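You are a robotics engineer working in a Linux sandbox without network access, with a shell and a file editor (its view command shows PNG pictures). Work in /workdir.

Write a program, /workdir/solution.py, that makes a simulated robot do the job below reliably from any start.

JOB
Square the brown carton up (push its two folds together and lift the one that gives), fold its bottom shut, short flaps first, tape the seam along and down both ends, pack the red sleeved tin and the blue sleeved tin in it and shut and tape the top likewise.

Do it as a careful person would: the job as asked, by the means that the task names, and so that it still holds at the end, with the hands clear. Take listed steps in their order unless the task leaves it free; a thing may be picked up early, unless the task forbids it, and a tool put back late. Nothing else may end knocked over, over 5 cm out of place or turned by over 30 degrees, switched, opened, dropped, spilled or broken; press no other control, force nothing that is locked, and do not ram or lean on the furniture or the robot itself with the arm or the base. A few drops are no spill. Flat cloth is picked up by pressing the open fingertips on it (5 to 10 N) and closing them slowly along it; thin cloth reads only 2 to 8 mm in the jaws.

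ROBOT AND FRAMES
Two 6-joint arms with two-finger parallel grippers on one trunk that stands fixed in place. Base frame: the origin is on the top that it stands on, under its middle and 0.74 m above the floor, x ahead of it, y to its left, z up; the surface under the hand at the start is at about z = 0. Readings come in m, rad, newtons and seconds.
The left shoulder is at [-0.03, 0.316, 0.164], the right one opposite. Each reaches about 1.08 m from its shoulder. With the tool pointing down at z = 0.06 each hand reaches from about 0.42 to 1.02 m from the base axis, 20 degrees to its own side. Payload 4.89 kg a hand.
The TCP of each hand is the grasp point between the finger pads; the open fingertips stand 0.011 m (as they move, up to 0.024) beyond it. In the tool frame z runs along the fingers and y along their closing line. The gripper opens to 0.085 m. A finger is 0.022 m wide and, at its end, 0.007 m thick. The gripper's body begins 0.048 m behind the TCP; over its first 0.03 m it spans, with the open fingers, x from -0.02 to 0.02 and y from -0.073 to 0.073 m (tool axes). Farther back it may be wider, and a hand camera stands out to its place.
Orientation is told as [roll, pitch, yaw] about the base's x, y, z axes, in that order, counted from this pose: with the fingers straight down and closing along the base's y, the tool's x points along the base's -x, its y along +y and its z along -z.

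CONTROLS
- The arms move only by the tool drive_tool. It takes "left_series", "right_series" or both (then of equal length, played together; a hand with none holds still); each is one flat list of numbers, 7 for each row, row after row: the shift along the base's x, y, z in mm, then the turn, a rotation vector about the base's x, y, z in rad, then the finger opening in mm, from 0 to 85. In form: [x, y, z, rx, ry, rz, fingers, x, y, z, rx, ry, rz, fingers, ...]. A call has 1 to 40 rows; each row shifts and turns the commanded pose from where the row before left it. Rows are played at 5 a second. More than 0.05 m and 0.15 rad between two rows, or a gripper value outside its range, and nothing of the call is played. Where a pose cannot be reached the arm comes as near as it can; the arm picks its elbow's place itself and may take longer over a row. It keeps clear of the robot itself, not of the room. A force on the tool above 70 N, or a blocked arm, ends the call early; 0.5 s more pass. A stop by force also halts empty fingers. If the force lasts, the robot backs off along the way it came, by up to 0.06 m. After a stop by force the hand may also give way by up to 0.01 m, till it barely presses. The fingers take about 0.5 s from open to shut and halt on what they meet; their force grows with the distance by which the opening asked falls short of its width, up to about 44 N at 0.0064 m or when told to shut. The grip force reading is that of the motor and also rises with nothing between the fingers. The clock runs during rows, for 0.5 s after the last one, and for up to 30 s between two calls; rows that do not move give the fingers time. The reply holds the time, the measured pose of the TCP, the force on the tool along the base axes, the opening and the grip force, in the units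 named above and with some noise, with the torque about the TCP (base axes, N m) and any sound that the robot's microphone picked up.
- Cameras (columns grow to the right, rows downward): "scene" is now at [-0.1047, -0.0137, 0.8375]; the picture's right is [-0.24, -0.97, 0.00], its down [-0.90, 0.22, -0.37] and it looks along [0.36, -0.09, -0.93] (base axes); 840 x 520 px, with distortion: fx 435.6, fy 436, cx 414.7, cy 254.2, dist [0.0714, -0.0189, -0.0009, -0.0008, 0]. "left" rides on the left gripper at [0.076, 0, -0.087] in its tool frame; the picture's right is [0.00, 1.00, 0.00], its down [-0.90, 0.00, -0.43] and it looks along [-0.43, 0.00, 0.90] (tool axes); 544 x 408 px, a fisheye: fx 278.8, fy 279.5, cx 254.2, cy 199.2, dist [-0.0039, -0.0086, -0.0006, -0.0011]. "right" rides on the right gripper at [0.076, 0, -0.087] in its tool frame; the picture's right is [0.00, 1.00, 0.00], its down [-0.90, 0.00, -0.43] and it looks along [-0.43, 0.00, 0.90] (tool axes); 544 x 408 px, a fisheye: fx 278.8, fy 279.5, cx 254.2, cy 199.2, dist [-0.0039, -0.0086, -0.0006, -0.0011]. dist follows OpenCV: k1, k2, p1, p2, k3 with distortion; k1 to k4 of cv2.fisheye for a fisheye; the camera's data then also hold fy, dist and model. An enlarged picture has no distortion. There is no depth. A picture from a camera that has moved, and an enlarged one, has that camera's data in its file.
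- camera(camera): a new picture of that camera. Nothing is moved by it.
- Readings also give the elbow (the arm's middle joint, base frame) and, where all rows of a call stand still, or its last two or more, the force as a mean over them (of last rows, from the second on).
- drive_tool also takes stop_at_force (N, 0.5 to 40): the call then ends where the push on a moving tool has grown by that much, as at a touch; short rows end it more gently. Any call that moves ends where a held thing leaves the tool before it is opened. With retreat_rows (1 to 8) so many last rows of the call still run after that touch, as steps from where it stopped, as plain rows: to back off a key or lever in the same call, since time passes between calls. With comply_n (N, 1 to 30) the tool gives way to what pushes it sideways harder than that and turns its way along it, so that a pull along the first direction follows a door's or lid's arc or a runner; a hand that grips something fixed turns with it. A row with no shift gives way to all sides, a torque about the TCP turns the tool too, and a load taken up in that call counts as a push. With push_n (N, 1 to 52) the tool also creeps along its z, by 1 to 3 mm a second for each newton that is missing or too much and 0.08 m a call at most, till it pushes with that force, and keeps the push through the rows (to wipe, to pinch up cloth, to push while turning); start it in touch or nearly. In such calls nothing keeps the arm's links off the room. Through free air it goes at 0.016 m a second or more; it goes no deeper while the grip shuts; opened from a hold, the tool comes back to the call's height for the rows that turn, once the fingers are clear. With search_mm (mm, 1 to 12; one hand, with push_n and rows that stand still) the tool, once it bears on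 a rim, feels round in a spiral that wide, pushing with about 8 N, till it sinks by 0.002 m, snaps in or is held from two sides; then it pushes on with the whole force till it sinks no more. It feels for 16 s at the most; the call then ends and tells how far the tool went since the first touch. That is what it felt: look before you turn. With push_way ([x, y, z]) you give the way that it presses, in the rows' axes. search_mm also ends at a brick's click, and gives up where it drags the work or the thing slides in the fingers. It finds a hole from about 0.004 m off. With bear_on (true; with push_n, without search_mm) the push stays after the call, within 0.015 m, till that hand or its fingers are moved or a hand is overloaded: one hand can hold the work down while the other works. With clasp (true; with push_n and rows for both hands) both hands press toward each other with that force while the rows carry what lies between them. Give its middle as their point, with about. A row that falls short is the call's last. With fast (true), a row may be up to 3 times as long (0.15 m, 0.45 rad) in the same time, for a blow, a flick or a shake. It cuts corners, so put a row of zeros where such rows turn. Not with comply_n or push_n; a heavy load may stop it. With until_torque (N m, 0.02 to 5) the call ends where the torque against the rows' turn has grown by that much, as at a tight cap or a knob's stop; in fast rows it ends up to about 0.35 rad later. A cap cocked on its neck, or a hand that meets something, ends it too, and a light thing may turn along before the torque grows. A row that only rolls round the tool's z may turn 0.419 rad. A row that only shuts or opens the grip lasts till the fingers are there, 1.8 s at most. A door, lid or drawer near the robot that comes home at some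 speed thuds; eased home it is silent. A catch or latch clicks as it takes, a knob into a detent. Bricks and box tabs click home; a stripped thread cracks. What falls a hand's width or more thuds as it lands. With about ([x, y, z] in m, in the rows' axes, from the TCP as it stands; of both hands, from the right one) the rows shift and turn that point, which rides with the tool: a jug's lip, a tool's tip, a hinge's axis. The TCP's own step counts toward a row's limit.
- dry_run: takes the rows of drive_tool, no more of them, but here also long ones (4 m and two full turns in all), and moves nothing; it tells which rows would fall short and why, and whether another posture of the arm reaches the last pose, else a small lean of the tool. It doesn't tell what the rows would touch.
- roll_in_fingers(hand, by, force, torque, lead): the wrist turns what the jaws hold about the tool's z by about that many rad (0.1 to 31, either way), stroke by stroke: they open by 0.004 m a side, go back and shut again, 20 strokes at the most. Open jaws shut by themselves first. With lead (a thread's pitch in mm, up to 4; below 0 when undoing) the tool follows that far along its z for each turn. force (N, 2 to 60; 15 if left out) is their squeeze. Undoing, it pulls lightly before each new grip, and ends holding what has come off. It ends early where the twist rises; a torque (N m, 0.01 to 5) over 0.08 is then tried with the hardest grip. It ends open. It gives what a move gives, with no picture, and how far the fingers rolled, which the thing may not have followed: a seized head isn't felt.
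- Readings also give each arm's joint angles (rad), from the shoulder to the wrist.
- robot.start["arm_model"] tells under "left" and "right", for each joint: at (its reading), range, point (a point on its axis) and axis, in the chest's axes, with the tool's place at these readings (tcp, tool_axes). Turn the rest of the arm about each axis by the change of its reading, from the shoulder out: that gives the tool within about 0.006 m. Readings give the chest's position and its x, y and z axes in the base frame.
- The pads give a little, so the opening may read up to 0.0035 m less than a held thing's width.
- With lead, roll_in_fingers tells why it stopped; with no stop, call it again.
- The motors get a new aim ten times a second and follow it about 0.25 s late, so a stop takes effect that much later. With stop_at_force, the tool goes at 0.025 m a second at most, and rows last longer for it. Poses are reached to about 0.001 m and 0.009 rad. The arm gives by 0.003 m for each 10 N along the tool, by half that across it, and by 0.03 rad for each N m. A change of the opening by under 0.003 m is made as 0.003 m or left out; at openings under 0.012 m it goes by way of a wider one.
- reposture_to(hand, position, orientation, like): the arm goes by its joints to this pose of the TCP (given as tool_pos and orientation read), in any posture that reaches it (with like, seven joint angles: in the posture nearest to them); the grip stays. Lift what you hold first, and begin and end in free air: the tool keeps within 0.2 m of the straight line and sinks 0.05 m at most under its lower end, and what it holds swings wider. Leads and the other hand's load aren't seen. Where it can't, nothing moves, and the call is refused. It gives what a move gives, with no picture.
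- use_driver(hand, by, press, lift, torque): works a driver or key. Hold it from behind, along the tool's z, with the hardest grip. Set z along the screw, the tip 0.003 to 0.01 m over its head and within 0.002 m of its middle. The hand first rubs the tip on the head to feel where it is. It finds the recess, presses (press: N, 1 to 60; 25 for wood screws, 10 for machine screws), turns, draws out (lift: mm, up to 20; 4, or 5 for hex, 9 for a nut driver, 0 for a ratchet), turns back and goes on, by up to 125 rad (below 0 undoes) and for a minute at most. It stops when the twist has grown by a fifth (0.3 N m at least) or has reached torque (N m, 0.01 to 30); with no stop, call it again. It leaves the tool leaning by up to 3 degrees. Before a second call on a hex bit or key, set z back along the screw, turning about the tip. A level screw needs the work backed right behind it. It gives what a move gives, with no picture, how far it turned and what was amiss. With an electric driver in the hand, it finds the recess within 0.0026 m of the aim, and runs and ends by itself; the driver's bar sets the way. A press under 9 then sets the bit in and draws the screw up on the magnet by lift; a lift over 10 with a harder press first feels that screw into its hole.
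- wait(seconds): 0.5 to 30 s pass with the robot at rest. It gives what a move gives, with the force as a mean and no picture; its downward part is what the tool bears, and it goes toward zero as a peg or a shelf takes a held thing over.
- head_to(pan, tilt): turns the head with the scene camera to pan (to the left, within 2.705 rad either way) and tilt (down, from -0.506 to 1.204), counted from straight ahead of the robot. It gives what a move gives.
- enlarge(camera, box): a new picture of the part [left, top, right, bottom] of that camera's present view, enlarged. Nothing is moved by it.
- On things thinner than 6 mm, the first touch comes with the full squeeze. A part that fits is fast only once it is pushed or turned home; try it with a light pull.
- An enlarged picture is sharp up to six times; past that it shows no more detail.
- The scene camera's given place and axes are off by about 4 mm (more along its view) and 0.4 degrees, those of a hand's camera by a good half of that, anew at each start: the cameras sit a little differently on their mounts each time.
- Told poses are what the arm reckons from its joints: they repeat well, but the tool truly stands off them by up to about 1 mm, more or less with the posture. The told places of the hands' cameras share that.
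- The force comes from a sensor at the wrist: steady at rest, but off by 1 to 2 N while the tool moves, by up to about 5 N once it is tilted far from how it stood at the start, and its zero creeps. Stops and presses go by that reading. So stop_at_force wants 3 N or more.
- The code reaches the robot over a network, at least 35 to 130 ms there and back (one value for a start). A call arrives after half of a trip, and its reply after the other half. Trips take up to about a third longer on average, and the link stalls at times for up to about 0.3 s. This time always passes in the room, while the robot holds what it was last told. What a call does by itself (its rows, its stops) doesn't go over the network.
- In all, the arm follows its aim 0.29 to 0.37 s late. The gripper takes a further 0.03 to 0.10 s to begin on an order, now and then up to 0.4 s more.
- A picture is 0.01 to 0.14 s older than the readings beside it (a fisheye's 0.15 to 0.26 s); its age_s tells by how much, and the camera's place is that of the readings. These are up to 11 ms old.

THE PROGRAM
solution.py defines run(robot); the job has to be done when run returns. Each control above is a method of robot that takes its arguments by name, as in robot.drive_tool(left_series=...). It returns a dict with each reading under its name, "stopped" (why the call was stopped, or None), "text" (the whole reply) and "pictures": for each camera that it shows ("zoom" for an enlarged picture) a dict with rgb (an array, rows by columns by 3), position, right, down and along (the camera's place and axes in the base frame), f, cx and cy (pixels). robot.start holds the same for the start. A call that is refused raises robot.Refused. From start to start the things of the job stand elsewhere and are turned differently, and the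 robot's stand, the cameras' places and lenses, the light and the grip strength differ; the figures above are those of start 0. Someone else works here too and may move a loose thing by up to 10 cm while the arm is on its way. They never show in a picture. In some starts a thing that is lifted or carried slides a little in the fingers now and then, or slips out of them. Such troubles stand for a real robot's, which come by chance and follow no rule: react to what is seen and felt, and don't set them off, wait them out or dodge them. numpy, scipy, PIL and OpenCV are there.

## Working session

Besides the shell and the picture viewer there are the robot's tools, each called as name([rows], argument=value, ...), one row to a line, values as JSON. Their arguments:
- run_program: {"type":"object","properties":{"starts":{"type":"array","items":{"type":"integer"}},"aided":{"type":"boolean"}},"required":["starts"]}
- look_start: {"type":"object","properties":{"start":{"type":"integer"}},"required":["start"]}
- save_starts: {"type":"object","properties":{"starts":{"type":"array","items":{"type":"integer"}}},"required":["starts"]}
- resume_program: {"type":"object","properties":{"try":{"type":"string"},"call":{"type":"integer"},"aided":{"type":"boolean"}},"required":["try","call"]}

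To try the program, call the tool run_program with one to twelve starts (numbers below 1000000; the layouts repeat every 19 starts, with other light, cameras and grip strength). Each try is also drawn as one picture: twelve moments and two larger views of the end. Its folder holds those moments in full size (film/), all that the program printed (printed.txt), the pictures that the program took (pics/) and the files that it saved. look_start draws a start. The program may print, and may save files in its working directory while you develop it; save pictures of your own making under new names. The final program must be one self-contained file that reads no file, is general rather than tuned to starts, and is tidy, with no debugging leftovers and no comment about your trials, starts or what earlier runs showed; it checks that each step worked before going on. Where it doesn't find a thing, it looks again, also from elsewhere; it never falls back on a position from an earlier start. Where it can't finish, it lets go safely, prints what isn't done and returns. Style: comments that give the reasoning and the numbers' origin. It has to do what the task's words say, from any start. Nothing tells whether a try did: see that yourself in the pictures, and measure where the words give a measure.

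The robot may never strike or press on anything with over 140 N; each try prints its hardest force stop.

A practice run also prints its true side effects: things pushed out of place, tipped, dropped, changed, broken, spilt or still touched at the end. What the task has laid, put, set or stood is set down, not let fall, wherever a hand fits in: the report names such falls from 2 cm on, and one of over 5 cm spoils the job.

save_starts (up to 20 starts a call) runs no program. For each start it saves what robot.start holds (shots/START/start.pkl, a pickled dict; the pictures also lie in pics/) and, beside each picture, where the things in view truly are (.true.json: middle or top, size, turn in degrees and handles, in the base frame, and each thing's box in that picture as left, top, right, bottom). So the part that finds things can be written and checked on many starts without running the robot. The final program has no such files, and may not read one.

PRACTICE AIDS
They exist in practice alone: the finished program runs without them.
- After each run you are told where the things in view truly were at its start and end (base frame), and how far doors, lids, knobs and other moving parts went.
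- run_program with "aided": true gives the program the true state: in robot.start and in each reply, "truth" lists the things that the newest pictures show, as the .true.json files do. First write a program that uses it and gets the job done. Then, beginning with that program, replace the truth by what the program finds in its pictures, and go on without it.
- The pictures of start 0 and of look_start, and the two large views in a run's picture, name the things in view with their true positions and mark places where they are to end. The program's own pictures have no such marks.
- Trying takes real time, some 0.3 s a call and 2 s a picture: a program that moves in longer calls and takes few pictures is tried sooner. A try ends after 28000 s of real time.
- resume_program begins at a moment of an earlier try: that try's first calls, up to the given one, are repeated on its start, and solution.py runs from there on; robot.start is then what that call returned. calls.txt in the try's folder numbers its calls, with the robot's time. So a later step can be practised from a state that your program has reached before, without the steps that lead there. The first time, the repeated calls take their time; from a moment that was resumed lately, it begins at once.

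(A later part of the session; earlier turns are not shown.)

resume_program(try="027_start1", call=131, aided=true)

```text
start 1: the program crashed; ended at 473 s after 3 calls; force stops 0; side effects: order tape gun is still touched; picture: runs/029_start1/film.png
truly, at the start (base frame, m): brown carton middle [0.305, 0.1, 0.002], turned -83.0 degrees; red sleeved tin middle [0.218, 0.287, 0.021], turned -137.0 degrees; brown carton inside top [0.261, 0.095, 0.079], turned -83.0 degrees; blue sleeved tin middle [0.439, 0.297, 0.021], turned -126.0 degrees; leaflet middle [0.578, -0.007, 0.133], turned -95.0 degrees; flat strap middle [0.418, 0.75, 0.015], turned -90.0 degrees; flat strap middle [0.466, 0.75, 0.015], turned -90.0 degrees; brown carton left top flap middle [0.386, 0.135, 0.008], turned to 0.0 degrees (shut 90.0, open 0.0); brown carton front top flap middle [0.393, 0.111, 0.002], turned to 0.0 degrees (shut 90.0, open 0.0); brown carton back top flap middle [0.411, -0.038, 0.011], turned to 0.0 degrees (shut 90.0, open 0.0); leaflet middle [0.597, 0.75, 0.133], turned -90.0 degrees; brown carton left wall middle [0.302, 0.125, 0.008], turned to 2.0 degrees (shut 90.0, open 0.0); brown carton back wall middle [0.323, -0.049, 0.011], turned to 178.0 degrees (shut 90.0, open 0.0); tack pin middle [0.324, 0.495, 0.025], turned -90.0 degrees; tack pin middle [0.281, 0.495, 0.025], turned -90.0 degrees; tack pin middle [0.238, 0.495, 0.025], turned -90.0 degrees
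truly, at the end (base frame, m): brown carton middle [0.205, -0.056, 0.127], turned -91.0 degrees; red sleeved tin middle [0.218, 0.287, 0.021], turned -137.0 degrees; brown carton inside top [0.281, -0.057, 0.171], turned -91.0 degrees; blue sleeved tin middle [0.421, 0.251, 0.021], turned -114.0 degrees; brown carton left bottom flap middle [0.282, 0.007, 0.175], turned to 87.1 degrees (shut 90.0, open 0.0); red tape gun middle [0.281, -0.043, 0.419], turned 87.0 degrees; brown carton front bottom flap middle [0.235, -0.056, 0.201], turned to 52.0 degrees (shut 90.0, open 0.0); brown carton back bottom flap middle [0.328, -0.057, 0.201], turned to 52.1 degrees (shut 90.0, open 0.0); brown carton left wall middle [0.283, 0.045, 0.127], turned to 89.9 degrees (shut 90.0, open 0.0); brown carton right bottom flap middle [0.281, -0.121, 0.175], turned to 87.1 degrees (shut 90.0, open 0.0); brown carton back wall middle [0.358, -0.058, 0.127], turned to 90.1 degrees (shut 90.0, open 0.0); brown carton left top flap middle [0.283, 0.045, 0.042], turned to -0.0 degrees (shut 90.0, open 0.0); brown carton right wall middle [0.28, -0.159, 0.127], turned to 89.9 degrees (shut 90.0, open 0.0); brown carton front top flap middle [0.205, -0.056, 0.038], turned to 0.6 degrees (shut 90.0, open 0.0); brown carton back top flap middle [0.358, -0.058, 0.038], turned to 0.6 degrees (shut 90.0, open 0.0); brown carton right top flap middle [0.28, -0.159, 0.042], turned to -0.0 degrees (shut 90.0, open 0.0)
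truly, parts that move: brown carton left top flap turns from 90 (shut) to 0 (open) degrees: 0 at the start, 0 to 0 on the way, -0 at the end; brown carton front top flap turns from 90 (shut) to 0 (open) degrees: 0 at the start, 0 to 0.6 on the way, 0.6 at the end; brown carton back top flap turns from 90 (shut) to 0 (open) degrees: 0 at the start, 0 to 0.6 on the way, 0.6 at the end; brown carton left wall turns from 90 (shut) to 0 (open) degrees: 2 at the start, 2 to 89.9 on the way, 89.9 at the end; brown carton back wall turns from 90 (shut) to 0 (open) degrees: 178 at the start, 90.1 to 178 on the way, 90.1 at the end; brown carton back bottom flap turns from 90 (shut) to 0 (open) degrees: 52.2 at the start, 52.1 to 52.2 on the way, 52.1 at the end; brown carton front bottom flap turns from 90 (shut) to 0 (open) degrees: 51.9 at the start, 51.9 to 52 on the way, 52 at the end; brown carton left bottom flap turns from 90 (shut) to 0 (open) degrees: 87.3 at the start, 87.1 to 87.3 on the way, 87.1 at the end
ABORT t=473 |l p[281,33,258] F[-1.7,-3.0,-1.4] M[-0.43,0.09,0.09] w50.8 |r p[281,-85,466] F[1.1,-0.8,-3.9] M[-0.26,0.04,-0.07] w22.0 STOP row 19 (left hand): the arm was blocked (forearm on something outside) {the left forearm leant on something,up to 58 N: } {hardest press of base,trunk or arm so far: 80 N} {stops so far: 1}
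Traceback (most recent call last):
  File "solution.py", line 229, in run
    b.go(left=look(A([0.27,0.14,0.25]),c+Z*0.28,down(rad(90))),gl=50); b.zoom(c+Z*0.285,0.06,'left')
    ~~~~^^^^^^^^^^^^^^^^^^^^^^^^^^^^^^^^^^^^^^^^^^^^^^^^^^^^^^^^^^^^^
  File "solution.py", line 75, in go
    return s.play(paths,gr_,**kw)
           ~~~~~~^^^^^^^^^^^^^^^^
  File "solution.py", line 59, in play
    if 'limit' in r['stopped'] or 'block' in r['stopped']: s.rep('ABORT'); s.cam(); raise RuntimeError('stop')
                                                                                    ^^^^^^^^^^^^^^^^^^^^^^^^^^
RuntimeError: stop
```

```bash
cd /workdir; python3 dev/mont.py last 3 560 zoom 1:
```

```text
Traceback (most recent call last):
  File "/workdir/dev/mont.py", line 20, in <module>
    cv2.imwrite('/workdir/v/a.png',np.vstack(rows)); print(run,len(ims))
                                   ~~~~~~~~~^^^^^^
ValueError: need at least one array to concatenate
```

View /workdir/v/a.png

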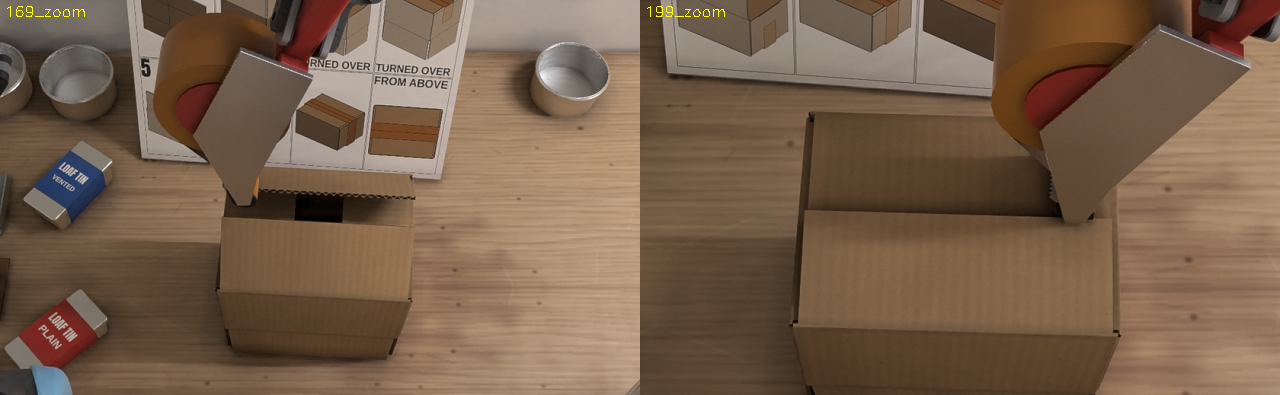

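```bash
cd /workdir; python3 - <<'E'
s=open('dev/mock.py').read()
s=s.replace("                if q is not None:\n","                if q is not None:\n                    c=min(c,room(h,q,ROOM,s.op[h]/1000))\n                    if BOX:\n                        P,r,k=balls(*caps(h,q,s.op[h]/1000),n=6); d=(sdf(P,*BOX)-r)[k!=9]; c=min(c,(round(float(d.min()),3),NAMES[k[k!=9][d.argmin()]]+'-box'))\n")
s=s.replace("class Mock:","import os\nROOM={'leaf':leafbox(0.47,0,0.22),'wall':(T([0.82,0,0.5]),np.array([0.1,2,1])),'tins':(T([0.35,0.7,0]),np.array([0.2,0.48,0.05]))}\nBOX=eval(os.environ.get('BOX','None'))\nif BOX: BOX=(T([BOX[0],BOX[1],0]),np.array([0.079,0.104,BOX[2]]))\nclass Mock:")
open('dev/mock.py','w').write(s)
s=open('solution.py').read()
s=s.replace("    b.go(left=look(A([0.27,0.14,0.25]),c+Z*0.28,down(rad(90))),gl=50); b.zoom(c+Z*0.285,0.06,'left')\n","")
s=s.replace("b.go(left=H(0.25));","b.go(left=H(0.26),gl=50); b.zoom(c+Z*0.27,0.08,'left');")
open('solution.py','w').write(s)
E
BOX="(0.281,-0.029,0.18)" python3 dev/mock.py 1 "[-0.052, -0.567, 2.088, 1.521, 1.571, -0.052]" "[0.422, 0.123, 1.217, 0.576, 0.938, 0.007]" 2>&1 | tail
```

```text
mock done 12 calls; q {'left': [0.269, -0.389, 2.469, 2.258, 0.892, -1.291], 'right': [-0.383, -0.128, 1.992, 0.748, 1.366, -0.868]}
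```

resume_program(try="027_start1", call=131, aided=true)

```text
start 1: the program ran to its end; ended at 501 s after 23 calls; force stops 0; side effects: order carton back bottom is still touched; order carton front bottom is still touched; order tape gun is still touched; picture: runs/030_start1/film.png
truly, at the start (base frame, m): brown carton middle [0.305, 0.1, 0.002], turned -83.0 degrees; red sleeved tin middle [0.218, 0.287, 0.021], turned -137.0 degrees; brown carton inside top [0.261, 0.095, 0.079], turned -83.0 degrees; blue sleeved tin middle [0.439, 0.297, 0.021], turned -126.0 degrees; leaflet middle [0.578, -0.007, 0.133], turned -95.0 degrees; flat strap middle [0.418, 0.75, 0.015], turned -90.0 degrees; flat strap middle [0.466, 0.75, 0.015], turned -90.0 degrees; brown carton left top flap middle [0.386, 0.135, 0.008], turned to 0.0 degrees (shut 90.0, open 0.0); brown carton front top flap middle [0.393, 0.111, 0.002], turned to 0.0 degrees (shut 90.0, open 0.0); brown carton back top flap middle [0.411, -0.038, 0.011], turned to 0.0 degrees (shut 90.0, open 0.0); leaflet middle [0.597, 0.75, 0.133], turned -90.0 degrees; brown carton left wall middle [0.302, 0.125, 0.008], turned to 2.0 degrees (shut 90.0, open 0.0); brown carton back wall middle [0.323, -0.049, 0.011], turned to 178.0 degrees (shut 90.0, open 0.0); tack pin middle [0.324, 0.495, 0.025], turned -90.0 degrees; tack pin middle [0.281, 0.495, 0.025], turned -90.0 degrees; tack pin middle [0.238, 0.495, 0.025], turned -90.0 degrees
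truly, at the end (base frame, m): brown carton middle [0.206, -0.015, 0.126], turned -93.0 degrees; red sleeved tin middle [0.218, 0.287, 0.021], turned -137.0 degrees; brown carton inside top [0.283, -0.019, 0.171], turned -93.0 degrees; blue sleeved tin middle [0.439, 0.297, 0.021], turned -126.0 degrees; brown carton left bottom flap middle [0.286, 0.044, 0.173], turned to 90.0 degrees (shut 90.0, open 0.0); brown carton left wall middle [0.289, 0.082, 0.126], turned to 89.6 degrees (shut 90.0, open 0.0); red tape gun middle [0.27, -0.251, 0.25], turned 86.0 degrees; brown carton front bottom flap middle [0.244, -0.017, 0.177], turned to 90.3 degrees (shut 90.0, open 0.0); brown carton back bottom flap middle [0.321, -0.022, 0.177], turned to 90.3 degrees (shut 90.0, open 0.0); brown carton back wall middle [0.359, -0.024, 0.126], turned to 90.4 degrees (shut 90.0, open 0.0); brown carton right bottom flap middle [0.279, -0.083, 0.173], turned to 90.0 degrees (shut 90.0, open 0.0); brown carton left top flap middle [0.289, 0.082, 0.042], turned to -0.0 degrees (shut 90.0, open 0.0); brown carton right wall middle [0.277, -0.121, 0.126], turned to 89.6 degrees (shut 90.0, open 0.0); brown carton front top flap middle [0.206, -0.015, 0.038], turned to 0.3 degrees (shut 90.0, open 0.0); brown carton back top flap middle [0.359, -0.024, 0.038], turned to 0.9 degrees (shut 90.0, open 0.0); brown carton right top flap middle [0.277, -0.121, 0.042], turned to -0.0 degrees (shut 90.0, open 0.0)
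truly, parts that move: brown carton left top flap turns from 90 (shut) to 0 (open) degrees: 0 at the start, 0 to 0 on the way, -0 at the end; brown carton front top flap turns from 90 (shut) to 0 (open) degrees: 0 at the start, 0 to 0.6 on the way, 0.3 at the end; brown carton back top flap turns from 90 (shut) to 0 (open) degrees: 0 at the start, 0 to 0.9 on the way, 0.9 at the end; brown carton left wall turns from 90 (shut) to 0 (open) degrees: 2 at the start, 2 to 89.7 on the way, 89.6 at the end; brown carton back wall turns from 90 (shut) to 0 (open) degrees: 178 at the start, 90.3 to 178 on the way, 90.4 at the end; brown carton back bottom flap turns from 90 (shut) to 0 (open) degrees: 52.2 at the start, 52.2 to 90.3 on the way, 90.3 at the end; brown carton front bottom flap turns from 90 (shut) to 0 (open) degrees: 51.9 at the start, 51.9 to 90.3 on the way, 90.3 at the end; brown carton left bottom flap turns from 90 (shut) to 0 (open) degrees: 87.3 at the start, 87.3 to 90 on the way, 90 at the end
hold t=476 |l p[286,61,204] F[-0.8,1.2,6.5] M[-0.33,0.0,0.04] w51.1 |r p[281,-85,466] F[1.4,-0.4,-4.4] M[-0.23,0.14,0.0] w22.0
 bb=86 bt=1 bw=90 fb=86 ft=1 lb=89 lt=-0 lw=90 rb=89 rt=-0 rw=90 [[0.205, -0.024, 0.126], -94.0, 90]
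hold t=477 |l p[286,61,202] F[0.7,0.7,6.7] M[-0.3,0.02,0.0] w50.8 |r p[281,-85,466] F[1.3,-0.4,-4.2] M[-0.25,0.12,0.0] w22.0
 bb=88 bt=1 bw=90 fb=89 ft=1 lb=90 lt=-0 lw=90 rb=90 rw=90 [[0.205, -0.024, 0.126], -93.0, 90]
z t=483 |r p[282,-65,386] F[0.8,-3.4,10.5] M[0.35,0.05,-0.12] w22.0
 bb=90 bt=1 bw=90 fb=90 ft=1 lb=90 lt=-0 lw=90 rb=90 rw=90 [[0.205, -0.024, 0.126], -93.0, 90]
a0.03 t=485 |r p[280,-114,385] F[0.5,0.4,6.6] M[0.71,0.05,-0.07] w22.0 {heard: rip,rip}
a0.08 t=488 |r p[277,-164,385] F[1.3,0.5,7.5] M[0.79,0.09,-0.05] w22.0 {heard: rip,rip}
e t=492 |r p[272,-248,353] F[1.8,-1.2,0.7] M[0.36,0.0,-0.12] w22.0 {heard: rip}
round t=494 |l p[286,61,201] F[0.2,1.2,3.7] M[-0.31,0.07,-0.03] w50.4 |r p[272,-270,340] F[0.5,-9.1,12.4] M[0.45,-0.06,-0.02] w22.0
down t=498 |l p[286,62,201] F[0.1,4.5,4.5] M[-0.3,-0.04,0.03] w50.4 |r p[271,-269,278] F[1.6,-1.3,-3.5] M[-0.37,-0.01,-0.03] w22.0
 bb=90 bt=1 bw=90 fb=90 ft=0 lb=90 lt=-0 lw=90 rb=90 rt=-0 rw=90 [[0.206, -0.015, 0.126], -93.0, 90]
away t=501 |l p[286,62,201] F[0.0,3.9,4.0] M[-0.3,-0.05,0.01] w50.4 |r p[269,-307,278] F[1.0,-0.7,-3.8] M[-0.37,0.01,-0.01] w22.0
```

```bash
cd /workdir; python3 dev/mont.py last 3 560 zoom 1:
```

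```text
/workdir/runs/030_start1 5
```

View /workdir/v/a.png

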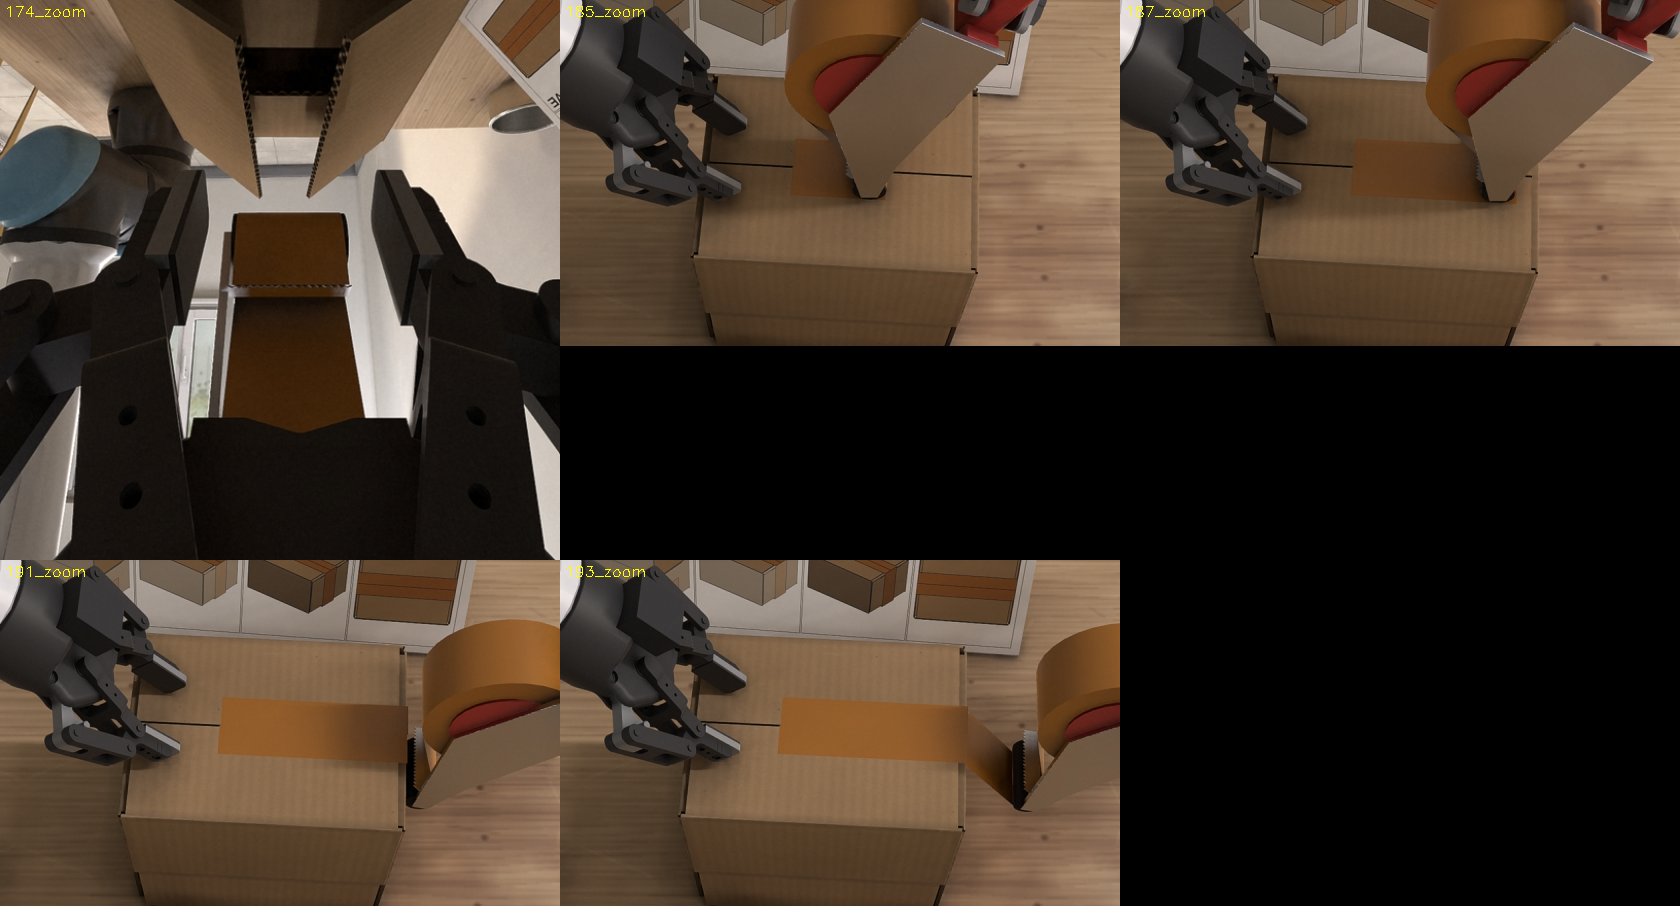

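```bash
cd /workdir
cat > dev/kin.py <<'E'
import sys; sys.path.insert(0,'/workdir/dev')
from xlib import *
def nrm(v): return np.linalg.norm(v,axis=-1)
def dot(a,b): return (a*b).sum(-1)
def IK(h,M,flip=1):
    M=np.asarray(M)
    if h=='left': M=MIR@M@MIR
    z=M[...,:3,2]; w=M[...,:3,3]-0.242*z-BASE; rho=np.hypot(w[...,0],w[...,1])
    q0=np.arctan2(w[...,1],w[...,0])-np.arcsin(np.minimum(0.134/rho,1)); q0=(q0+np.pi)%(2*np.pi)-np.pi
    f=np.stack([np.cos(q0),np.sin(q0),0*q0],-1); l=np.cross(Z,f)
    q4=flip*np.arccos(np.clip(dot(z,l),-1,1)); n=(z-l*np.cos(q4)[...,None])*flip; a=np.arctan2(-dot(n,f),-n[...,2])
    d=f*np.cos(a)[...,None]-Z*np.sin(a)[...,None]; p=w-0.1*d
    c=(dot(p,f)**2+p[...,2]**2-0.425**2-0.392**2)/(2*0.425*0.392); q2=np.arccos(np.clip(c,-1,1))
    q1=np.arctan2(dot(p,f),p[...,2])-np.arctan2(0.392*np.sin(q2),0.425+0.392*np.cos(q2))
    q3=(q1+q2-a+1.335)%(2*np.pi)-1.335; x=M[...,:3,0]; q5=np.arctan2(dot(np.cross(-d,x),z),dot(-d,x))
    q=np.stack([q0,q1,q2,q3,q4,q5],-1)
    ok=(rho>0.135)&(np.abs(c)<1)&(q>QLO).all(-1)&(q<QHI).all(-1)&(np.abs(np.sin(q4))>0.2)
    return q,ok
def CAPS(h,q,M,op):
    M=np.asarray(M)
    if h=='left': M=MIR@M@MIR
    q0,q1,q2,q3=(q[...,i,None] for i in range(4))
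    f=X*np.cos(q0)+Y*np.sin(q0); l=np.cross(Z,f); up=Z*np.cos(q1)+f*np.sin(q1); fo=Z*np.cos(q1+q2)+f*np.sin(q1+q2)
    e=BASE+0.007*l+0.425*up; w1=e+0.392*fo; a=q1+q2-q3; d=f*np.cos(a)-Z*np.sin(a); z=M[...,:3,2]; p5=w1+0.127*l; w=p5+0.1*d
    t=lambda *p: M[...,:3,:3]@np.array(p)+M[...,:3,3]; B0=BASE+0*f
    C=[(B0-Z*0.1,B0+Z*0.02,0.06),(B0+0.038*l,B0+0.158*l,0.06),(B0+0.138*l,B0+0.138*l+0.4*up,0.05),(e+0.02*l,e+0.14*l,0.055),(e+0.01*fo,e+0.39*fo,0.038),
       (w1-0.02*l,w1+0.12*l,0.04),(p5-0.01*d,p5+0.11*d,0.04),(w-0.02*z,w+0.11*z,0.04),(t(0,-0.05,-0.05),t(0,0.05,-0.05),0.024),
       (t(0,-op/2-0.003,0.002),t(0,op/2+0.003,0.002),0.012),(t(0.05,0,-0.112),t(0.083,0,-0.1),0.02),(t(-0.04,0,-0.103),t(-0.04,0,-0.103),0.026)]
    A=np.stack([c[0] for c in C],-2);B=np.stack([c[1] for c in C],-2); r=np.array([c[2] for c in C])
    if h=='left': A=A*[1,-1,1];B=B*[1,-1,1]
    return A,B,r
def SEG(A,B,C,D):
    u=B-A;v=D-C;w=A-C
    a=dot(u,u)+1e-12;b=dot(u,v);c=dot(v,v)+1e-12;d=dot(u,w);e=dot(v,w)
    s=np.clip((b*e-c*d)/(a*c-b*b+1e-14),0,1);t=np.clip((b*s+e)/c,0,1);s=np.clip((b*t-d)/a,0,1)
    return nrm(w+s[...,None]*u-t[...,None]*v)
PI_,PJ_=np.nonzero(OWN>-1)
def SELF(A,B,r):
    d=(SEG(A[...,PI_,:],B[...,PI_,:],A[...,PJ_,:],B[...,PJ_,:])-r[PI_]-r[PJ_]-OWN[PI_,PJ_]).min(-1)
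    p=(SEG(A[...,None,:],B[...,None,:],POST[0],POST[1])-r[:,None]-POST[2]).min((-1,-2))
    t=(np.minimum(A[...,2],B[...,2])-r); t[...,[0,9]]=9
    return np.minimum(np.minimum(d,p),t.min(-1))
NB=[2,2,8,3,9,4,4,4,5,4,2,1]
KI=np.repeat(np.arange(12),NB); KS=np.concatenate([np.linspace(0,1,n) for n in NB])[:,None]
def BALLS(A,B,r): return A[...,KI,:]*(1-KS)+B[...,KI,:]*KS,r[KI]
def ARM(h,M,op,flip=1,boxes=()):
    q,ok=IK(h,M,flip); A,B,r=CAPS(h,q,M,op); P,R=BALLS(A,B,r); c=SELF(A,B,r)
    for b in boxes: c=np.minimum(c,(sdf(P,*b)-R).min(-1))
    return q,np.where(ok,c,-1),P,R
def BETWEEN(P,R,Q,S):
    # P [N,K,3] against the whole set Q [M,3]
    P=P.astype('f4');Q=Q.astype('f4'); F=P.reshape(-1,3)
    D=np.sqrt(np.maximum(dot(F,F)[:,None]+dot(Q,Q)-2*F@Q.T,0))-S.astype('f4')
    return (D.min(1).reshape(P.shape[:2])-R).min(1)
GUNB=np.array([[0.141,-0.05,z,0.0135] for z in(0.012,0.029,0.046)]+[[0.115,-0.035,z,0.02] for z in(0.018,0.04)]+[[0.085,-0.025,0.029,0.034]]+
  [[0.033+0.028*np.cos(a),0.0095+0.028*np.sin(a),0.029,0.033] for a in np.arange(6)*np.pi/3]+[[-0.015,-0.025,0.025,0.033]]+[[x,-0.018,0.029,0.018] for x in np.arange(-0.14,-0.03,0.025)])
E
cat > /tmp/s4.py <<'E'
import sys; sys.path.insert(0,'dev'); from kin import *
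import itertools
ROOM=[leafbox(0.44,-0.15,0.35),(T([0.82,0,0.5]),np.array([0.1,2,1]))]
def path(c,s,top):
    P=[(c-s*0.1165+Z*z,5) for z in(top-0.06,top-0.03,top)]+[(c+s*a+Z*(top+0.0125),ph) for a,ph in((-0.1,10),(-0.06,15),(-0.02,20),(0.02,25),(0.06,30),(0.1,40))]+[(c+s*0.1165+Z*z,48) for z in(top,top-0.03,top-0.06)]+[(c+s*0.135+Z*(top-0.06),30)]
    return np.array([gunpose(p,s,rad(ph)) for p,ph in P])
ORI=[(yaw,ln,sp) for yaw in range(0,360,20) for ln in(0,20,35,50,65) for sp in(0,90,180,270) if ln or yaw<90]
RS=[]
for yaw,ln,sp in ORI:
    d=np.array([np.cos(rad(yaw)),np.sin(rad(yaw)),0]); R=frame(lean(-d,rad(ln)),d)@rot(Z,rad(sp)); RS.append(at(np.zeros(3),R,sup(R,0,-Z)))
RS=np.array(RS)
def best(h,c,s,beta,cam,top):
    o='left' if h=='right' else 'right'; G=path(c,s,top); q,k,P,R=ARM(h,G@grasp(beta,cam,-0.06),0.025,1,ROOM)
    gp=G[:,None,:3,:3]@GUNB[:,:3,None]; gp=gp[...,0]+G[:,None,:3,3]
    kg=min([(sdf(gp,*b)-GUNB[:,3]).min() for b in ROOM]+[(SEG(gp[:,:,None],gp[:,:,None],POST[0],POST[1])-POST[2]-GUNB[:,3,None]).min()])
    k0=min(k.min(),kg)
    if k0<-0.005: return None
    P=np.concatenate([P,gp],1); R=np.concatenate([R,GUNB[:,3]]); n=np.cross(Z,s); box=(T(c,np.column_stack([s,n,Z])),np.array([0.104,0.079,top-0.004]))
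    def left(pts,idx):
        M=np.concatenate([T(c+s*a+n*b+Z*top)@RS for a,b in pts]); q,k,Q,S=ARM(o,M,0,1,ROOM); k=np.minimum(k,(sdf(Q,*box)-S)[:,KI!=9].min(1)+0.01)
        g=np.nonzero(k>0)[0]
        if not len(g): return (-1,None)
        kk=np.minimum(k[g]+0.015,BETWEEN(Q[g],S,P[idx].reshape(-1,3),np.tile(R,len(idx)))-0.005); i=g[kk.argmax()]
        return round(float(kk.max()),3),pts[i//len(RS)],ORI[i%len(RS)]
    return round(float(k0),3),left([(0.02,0),(0.07,0)],[0,1,2,3,4]),left([(a,b) for a in(-0.08,0,0.07) for b in(-0.06,0.06)],[6,7,8,9,10,11,12]),left([(a,-0.062) for a in(-0.06,0,0.06)],list(range(13)))
if __name__=='__main__':
  for h,gs in(('right',(-120,-105,-90,-75,-60,60,75,90,105,165,180,195)),('left',(30,45,60,180))):
    for g in gs:
        s=np.array([np.cos(rad(g)),np.sin(rad(g)),0]); res=[]
        for beta,cam,cx,cy in itertools.product((30,48),(1,-1),(0.22,0.26,0.3),(-0.14,-0.07,0.0)):
            a=best(h,np.array([cx,cy,0]),s,beta,cam,0.179)
            if a: res.append((min(a[0]+0.01,a[1][0],a[2][0]),beta,cam,cx,cy,a))
        res.sort(key=lambda r:-r[0])
        for r in res[:2]: print(h,g,*r[1:5],str(r[5]).replace(', ',','),flush=True)
E
time python3 /tmp/s4.py
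```

```text
right -120 30 -1 0.3 0.0 (-0.004,(0.052,(0.07,0),(160,50,0)),(0.061,(-0.08,0.06),(40,50,180)),(0.031,(0,-0.062),(140,65,0)))
right -105 30 -1 0.3 0.0 (0.045,(0.038,(0.07,0),(180,50,0)),(0.062,(-0.08,0.06),(40,50,180)),(0.032,(0,-0.062),(160,65,0)))
right -105 48 -1 0.3 0.0 (0.046,(0.038,(0.07,0),(180,50,0)),(0.062,(-0.08,0.06),(40,50,180)),(0.032,(0,-0.062),(160,65,0)))
right -90 30 -1 0.3 0.0 (0.046,(0.025,(0.07,0),(160,65,0)),(0.063,(-0.08,0.06),(20,50,180)),(0.03,(-0.06,-0.062),(160,65,270)))
right -90 48 -1 0.3 -0.07 (0.049,(0.025,(0.07,0),(240,65,90)),(0.064,(-0.08,-0.06),(140,50,180)),(0.028,(-0.06,-0.062),(160,65,0)))
right -75 48 -1 0.22 -0.14 (0.05,(0.033,(0.07,0),(20,65,0)),(0.062,(-0.08,0.06),(120,50,0)),(0.026,(-0.06,-0.062),(200,65,90)))
right -75 48 -1 0.26 -0.14 (0.051,(0.031,(0.07,0),(20,65,0)),(0.065,(-0.08,-0.06),(120,50,0)),(0.02,(-0.06,-0.062),(200,65,90)))
right -60 48 -1 0.22 -0.14 (0.047,(0.038,(0.07,0),(20,65,0)),(0.063,(-0.08,0.06),(120,50,0)),(0.013,(-0.06,-0.062),(200,50,90)))
right -60 48 -1 0.22 -0.07 (0.051,(0.038,(0.07,0),(40,65,0)),(0.06,(-0.08,0.06),(40,50,0)),(0.023,(0,-0.062),(200,65,90)))
right 60 48 1 0.3 -0.14 (0.028,(0.064,(0.07,0),(100,35,0)),(0.05,(-0.08,0.06),(120,65,90)),(-0.034,(-0.06,-0.062),(140,50,270)))
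right 60 48 -1 0.26 -0.14 (0.028,(0.064,(0.07,0),(100,35,0)),(0.038,(-0.08,0.06),(120,50,90)),(-0.034,(-0.06,-0.062),(140,50,270)))
right 75 48 1 0.3 -0.07 (0.024,(0.066,(0.07,0),(120,35,0)),(0.027,(0.07,0.06),(140,65,0)),(-0.023,(0.06,-0.062),(40,50,90)))
right 75 48 -1 0.3 -0.07 (0.024,(0.066,(0.07,0),(120,35,0)),(0.027,(0.07,0.06),(140,65,0)),(-0.023,(0.06,-0.062),(40,50,90)))
right 90 30 1 0.26 -0.14 (0.005,(0.068,(0.07,0),(120,35,0)),(-0.01,(0.07,-0.06),(60,50,90)),(-0.011,(0.06,-0.062),(60,50,90)))
right 90 30 -1 0.26 -0.14 (0.005,(0.068,(0.07,0),(120,35,0)),(-0.01,(0.07,-0.06),(60,50,90)),(-0.011,(0.06,-0.062),(60,50,90)))
right 105 48 1 0.26 -0.14 (-0.004,(0.069,(0.07,0),(120,35,0)),(0.005,(0.07,-0.06),(60,50,90)),(0.003,(0.06,-0.062),(60,50,90)))
right 105 48 1 0.3 -0.14 (0.014,(0.068,(0.07,0),(120,35,0)),(-0.002,(0.07,-0.06),(80,50,90)),(0.001,(0.06,-0.062),(80,50,90)))
right 165 48 -1 0.3 -0.14 (0.01,(0.069,(0.07,0),(120,35,0)),(0.06,(-0.08,-0.06),(40,50,180)),(0.033,(0,-0.062),(80,65,90)))
right 165 48 1 0.22 -0.14 (0.003,(0.062,(0.07,0),(120,35,0)),(0.065,(-0.08,0.06),(340,50,0)),(0.033,(0,-0.062),(80,65,90)))
right 180 48 -1 0.3 -0.07 (0.021,(0.067,(0.07,0),(140,35,0)),(0.061,(-0.08,-0.06),(40,50,180)),(0.033,(0,-0.062),(80,65,270)))
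right 180 48 -1 0.26 -0.07 (0.019,(0.066,(0.07,0),(140,35,0)),(0.064,(-0.08,0.06),(320,50,0)),(0.033,(0,-0.062),(80,65,90)))
right 195 48 1 0.26 0.0 (0.027,(0.067,(0.07,0),(140,35,0)),(0.066,(-0.08,0.06),(300,50,0)),(0.031,(0,-0.062),(80,65,90)))
right 195 48 -1 0.26 0.0 (0.027,(0.067,(0.07,0),(140,35,0)),(0.066,(-0.08,0.06),(300,50,0)),(0.031,(0,-0.062),(80,65,90)))
left 30 30 1 0.26 0.0 (0.041,(0.068,(0.07,0),(20,35,0)),(0.06,(-0.08,0.06),(220,50,0)),(0.034,(0,-0.062),(300,65,90)))
left 30 30 1 0.26 -0.07 (0.04,(0.06,(0.07,0),(340,35,0)),(0.058,(-0.08,-0.06),(300,65,270)),(0.028,(0,-0.062),(340,65,90)))
left 45 48 1 0.26 0.0 (0.042,(0.066,(0.07,0),(0,35,0)),(0.061,(-0.08,0.06),(220,50,0)),(0.033,(0,-0.062),(320,65,90)))
left 45 48 1 0.3 0.0 (0.042,(0.066,(0.07,0),(0,35,0)),(0.064,(-0.08,0.06),(220,50,0)),(0.032,(0,-0.062),(300,65,90)))
left 60 48 1 0.3 0.0 (0.042,(0.053,(0.07,0),(340,50,0)),(0.062,(-0.08,-0.06),(320,50,0)),(0.03,(-0.06,-0.062),(320,65,90)))
left 60 48 1 0.26 0.0 (0.039,(0.053,(0.07,0),(340,50,0)),(0.062,(-0.08,-0.06),(320,50,0)),(0.033,(0,-0.062),(320,65,90)))
left 180 48 -1 0.26 -0.07 (0.006,(0.068,(0.07,0),(220,35,0)),(0.019,(0.07,0.06),(260,35,0)),(-0.034,(-0.06,-0.062),(260,50,270)))
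left 180 48 -1 0.3 -0.07 (0.002,(0.069,(0.07,0),(220,35,0)),(0.024,(0.07,0.06),(260,50,180)),(-0.035,(0.06,-0.062),(280,50,90)))
real	1m37.133s
user	2m16.029s
sys	0m35.776s
```

```bash
cd /workdir; cat > /tmp/s5.py <<'E'
import sys; sys.path.insert(0,'dev'); sys.path.insert(0,'/tmp'); from s4 import *
c=np.array([0.281,-0.029,0]); s=rot(Z,rad(-3))@-Y; top=0.179
G=path(c,s,top); q,k,P,R=ARM('right',G@grasp(40,-1,-0.06),0.025,1,ROOM); print(k)
gp=(G[:,None,:3,:3]@GUNB[:,:3,None])[...,0]+G[:,None,:3,3]; P=np.concatenate([P,gp],1); R=np.concatenate([R,GUNB[:,3]]); n=np.cross(Z,s)
box=(T(c,np.column_stack([s,n,Z])),np.array([0.104,0.079,top-0.004]))
for a,b in((-0.06,-0.048),(-0.02,-0.048),(0.03,-0.048),(0.07,0)):
    M=T(c+s*a+n*b+Z*top)@RS; q,k,Q,S=ARM('left',M,0,1,ROOM); k=np.minimum(k,(sdf(Q,*box)-S)[:,KI!=9].min(1)+0.01)
    idx=list(range(13)) if b else [0,1,2,3,4]
    kk=BETWEEN(Q,S,P[idx].reshape(-1,3),np.tile(R,len(idx)))-0.005
    print(a,b,[(ORI[i],round(float(k[i]),3),round(float(kk[i]),3)) for i in np.argsort(-np.minimum(k+0.005,kk))[:5]])
E
python3 /tmp/s5.py
```

```text
[0.0473 0.0472 0.0472 0.047  0.0472 0.0475 0.0481 0.049  0.0504 0.0514 0.0514 0.0515 0.0514]
-0.06 -0.048 [((160, 65, 270), 0.013, 0.016), ((160, 65, 0), 0.025, 0.015), ((160, 65, 180), 0.025, 0.015), ((140, 65, 90), 0.011, 0.014), ((140, 65, 270), 0.011, 0.014)]
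-0.02 -0.048 [((160, 65, 180), 0.014, 0.015), ((160, 65, 0), 0.014, 0.015), ((160, 65, 270), 0.01, 0.016), ((140, 65, 90), 0.02, 0.014), ((140, 65, 270), 0.02, 0.014)]
0.03 -0.048 [((140, 65, 270), 0.02, 0.013), ((140, 65, 90), 0.02, 0.013), ((140, 65, 0), 0.031, 0.011), ((140, 65, 180), 0.031, 0.011), ((160, 50, 0), 0.009, 0.01)]
0.07 0 [((180, 50, 180), 0.017, 0.013), ((180, 50, 0), 0.017, 0.013), ((180, 50, 270), 0.005, 0.015), ((160, 50, 90), 0.005, 0.008), ((160, 50, 270), 0.005, 0.008)]
```

```bash
cd /workdir; dev/mk.sh <<'E'
def run(robot):
    b=Bot(robot); A=np.array; g=grasp(40,-1,-0.06); b.grip['right']=0
    s=rot(Z,rad(-3))@-Y; c=A([0.281,-0.029,0]); n=np.cross(Z,s)
    W=lambda a,z,ph: gunpose(c+s*a+Z*z,s,rad(ph))@g
    b.go(right=W(-0.135,0.27,5))
    d=A([np.cos(rad(150)),np.sin(rad(150)),0]); R=frame(lean(-d,rad(58)),-d)
    def L(a,dz=0,r=0.028):
        a=rad(a); nf=n*np.cos(a)-Z*np.sin(a); return at(c-s*0.02-n*0.075+Z*(0.174+dz)+(Z*np.cos(a)+n*np.sin(a))*r-nf*0.004,R,sup(R,0,nf))
    b.go(left=[T([0.3,0.22,0.3],R),T([0.17,0.1,0.27],R),L(50,0.04),L(50,0.008)],gl=0)
    b.go(left=[L(a) for a in range(50,91,10)],step=0.002); b.rep('L',['left']); b.cam(); b.carton()
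    b.go(left=L(90,-0.008),step=0.002,stop_at_force=10); b.rep('L',['left']); b.cam(); b.carton()
    b.go(right=W(-0.13,0.125,5),step=0.02); b.rep('free',['right'])
    for a,z in((-0.115,0.125),(-0.115,0.135),(-0.112,0.135),(-0.112,0.145),(-0.109,0.145),(-0.109,0.155),(-0.106,0.155),(-0.106,0.168)):
        b.go(right=W(a,z,5),step=0.003); b.rep('%.3f %.3f'%(a,z),['right'])
    b.cam(); b.carton()
    b.go(right=W(-0.14,0.18,5),step=0.006); b.zoom(c+Z*0.18-s*0.1,0.13)
E
BOX="(0.281,-0.029,0.175)" python3 dev/mock.py 1 "[-0.052, -0.567, 2.088, 1.521, 1.571, -0.052]" "[0.422, 0.123, 1.217, 0.576, 0.938, 0.007]" 2>&1 | tail
```

```text
!! line 9 left (-1, 'reach', 15) [ 1.23 -0.01  2.51  3.38  2.15 -2.72]
mock done 14 calls; q {'left': [1.182, 0.094, 2.555, 3.551, 2.117, -2.752], 'right': [0.695, 0.46, 0.966, 0.741, 0.974, 0.488]}
```

```bash
cd /workdir; python3 - <<'E'
k=open('dev/kin.py').read()
body=k[k.index('def nrm'):]
x=open('dev/xlib.py').read()
x+='\n'+body+'''
def FK(h,q):
    q0,q1,q2,q3,q4,q5=(q[...,i,None] for i in range(6))
    f=X*np.cos(q0)+Y*np.sin(q0); l=np.cross(Z,f)
    w1=BASE+0.134*l+0.425*(Z*np.cos(q1)+f*np.sin(q1))+0.392*(Z*np.cos(q1+q2)+f*np.sin(q1+q2))
    a=q1+q2-q3; d=f*np.cos(a)-Z*np.sin(a); z=l*np.cos(q4)-(Z*np.cos(a)+f*np.sin(a))*np.sin(q4); x=-d*np.cos(q5)-np.cross(z,d)*np.sin(q5)
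    M=np.zeros(q.shape[:-1]+(4,4)); M[...,3,3]=1; M[...,:3,:]=np.stack([x,np.cross(z,x),z,w1+0.1*d+0.242*z],-1)
    return MIR@M@MIR if h=='left' else M
ROOM1={'leaf':leafbox(0.47,0,0.22),'wall':(T([0.82,0,0.5]),np.array([0.1,2,1])),'tins':(T([0.35,0.7,0]),np.array([0.2,0.48,0.05]))}
def body(h,q,op,load):
    M=FK(h,q); A,B,r=CAPS(h,q,M,op); P,R=BALLS(A,B,r)
    if load is not None:
        P=np.concatenate([P,(M[...,None,:3,:3]@load[:,:3,None])[...,0]+M[...,None,:3,3]],-2); R=np.concatenate([R,load[:,3]])
    return A,B,r,P,R
def move(b,h,M,boxes=None,step=0.035):
    o='left' if h=='right' else 'right'; boxes=list(dict(ROOM1,**(boxes or b.boxes)).values()); load=b.load.get(h)
    Q,S=body(o,qof(b.r,o),b.grip[o]/1000,b.load.get(o))[3:]
    def free(q):
        A,B,r,P,R=body(h,q,b.grip[h]/1000,load); c=np.minimum(SELF(A,B,r)+0.012,BETWEEN(P,R,Q,S))
        for k in boxes: c=np.minimum(c,(sdf(P,*k)-R).min(-1))
        return np.minimum(c,(P[:,2:,2]-R[2:]).min(1))
    q0=qof(b.r,h); q1,ok=IK(h,M); ends=free(np.array([q0,q1]))
    if not ok or ends.min()<-0.01: raise RuntimeError('goal %s %s %s'%(ok,ends,q1))
    def line(a,c): return a+(c-a)*np.linspace(0,1,int(np.abs(c-a).max()/0.04)+2)[:,None]
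    def good(a,c):
        q=line(a,c); m=np.minimum(0.015,np.minimum(ends[0]+0.03*nrm(q-q0),ends[1]+0.03*nrm(q-q1))-0.002); return (free(q)>m).all()
    path=[q0,q1]
    if not good(q0,q1):
        rng=np.random.default_rng(0); tr=[[(q0,None)],[(q1,None)]]; lo=QLO+0.05; hi=QHI-0.05; lo[4]=0.3; hi[4]=2.8
        for it in range(3000):
            A_,B_=tr[it%2],tr[1-it%2]; t=np.clip(q0+(q1-q0)*rng.random()+rng.normal(0,0.7,6),lo,hi)
            n=min(A_,key=lambda v:nrm(v[0]-t)); t=n[0]+(t-n[0])*min(1,0.5/nrm(t-n[0]))
            if not good(n[0],t): continue
            A_.append((t,n)); m=min(B_,key=lambda v:nrm(v[0]-t))
            if good(t,m[0]): break
        else: raise RuntimeError('no path')
        def up(n): return [n[0]]+(up(n[1]) if n[1] else [])
        path=up(A_[-1])[::-1]+up(m)
        if it%2: path=path[::-1]
        i=0
        while i<len(path)-2:
            j=next(j for j in range(len(path)-1,i,-1) if j==i+1 or good(path[i],path[j])); path=path[:i+1]+path[j:]; i+=1
    rows=[b.cmd[h]]
    for a,c in zip(path,path[1:]):
        Ms=FK(h,a+(c-a)*np.linspace(0,1,int(np.abs(c-a).max()/0.01)+2)[:,None])
        for p,n in zip(Ms,Ms[1:]):
            d,t=gap(rows[-1],n)
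            if d>step or t>0.13: rows.append(p)
        rows+=[Ms[-1]]*2
    rows[-1]=M
    return b.play({h:rows[1:]})
'''
x=x.replace("s.robot=robot; s.r=robot.start; s.truth={}","s.robot=robot; s.r=robot.start; s.truth={}; s.load={}; s.boxes={}")
x=x.replace("    def by(s,h,d)","    def move(s,h,M,**k): return move(s,h,M,**k)\n    def take(s,h,g): s.load[h]=np.c_[ap(inv(g),GUNB[:,:3]),GUNB[:,3]]\n    def by(s,h,d)")
open('dev/xlib.py','w').write(x)
open('dev/kin.py','w').write("import sys; sys.path.insert(0,'/workdir/dev')\nfrom xlib import *\n")
s=open('solution.py').read(); s=s[s.index('def run('):]
s=s.replace("    b.go(left=[T([0.3,0.22,0.3],R),T([0.17,0.1,0.27],R),L(50,0.04),L(50,0.008)],gl=0)","    b.take('right',g); b.boxes={'box':(T(c),A([0.08,0.105,0.215]))}; b.move('left',L(50,0.045)); b.go(left=L(50,0.008),step=0.01)")
open('/tmp/body.py','w').write(s)
E
dev/mk.sh < /tmp/body.py; sed -i 's/s.op={h:85 for h in s.q}/s.op={h:(0 if len(sys.argv)>2 else 85) for h in s.q}/' dev/mock.py; time BOX="(0.281,-0.029,0.175)" python3 dev/mock.py 1 "[-0.052, -0.567, 2.088, 1.521, 1.571, -0.052]" "[0.422, 0.123, 1.217, 0.576, 0.938, 0.007]" 2>&1 | tail
```

```text
!! line 9 left (-1, 'reach', 30) [ 1.01 -0.66  2.2   3.23  1.77 -2.32]
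mock done 16 calls; q {'left': [1.182, 0.094, 2.555, 3.551, 2.117, -2.752], 'right': [0.695, 0.46, 0.966, 0.741, 0.974, 0.488]}
real	0m0.683s
user	0m0.979s
sys	0m0.052s
```

```bash
cd /workdir; python3 - <<'E'
x=open('dev/xlib.py').read()
x=x.replace("        return np.minimum(c,(P[:,2:,2]-R[2:]).min(1))","        c=np.minimum(c,0.425*np.sin(q[:,1])+0.392*np.sin(q[:,1]+q[:,2])+0.1*np.cos(q[:,1]+q[:,2]-q[:,3])-0.07)\n        return np.minimum(c,(P[:,2:,2]-R[2:]).min(1))")
open('dev/xlib.py','w').write(x)
E
dev/mk.sh < /tmp/body.py; time BOX="(0.281,-0.029,0.175)" python3 dev/mock.py 1 "[-0.052, -0.567, 2.088, 1.521, 1.571, -0.052]" "[0.422, 0.123, 1.217, 0.576, 0.938, 0.007]" 2>&1 | tail
```

```text
mock done 16 calls; q {'left': [1.182, 0.094, 2.555, 3.551, 2.117, -2.752], 'right': [0.695, 0.46, 0.966, 0.741, 0.974, 0.488]}
real	0m0.940s
user	0m1.251s
sys	0m0.082s
```

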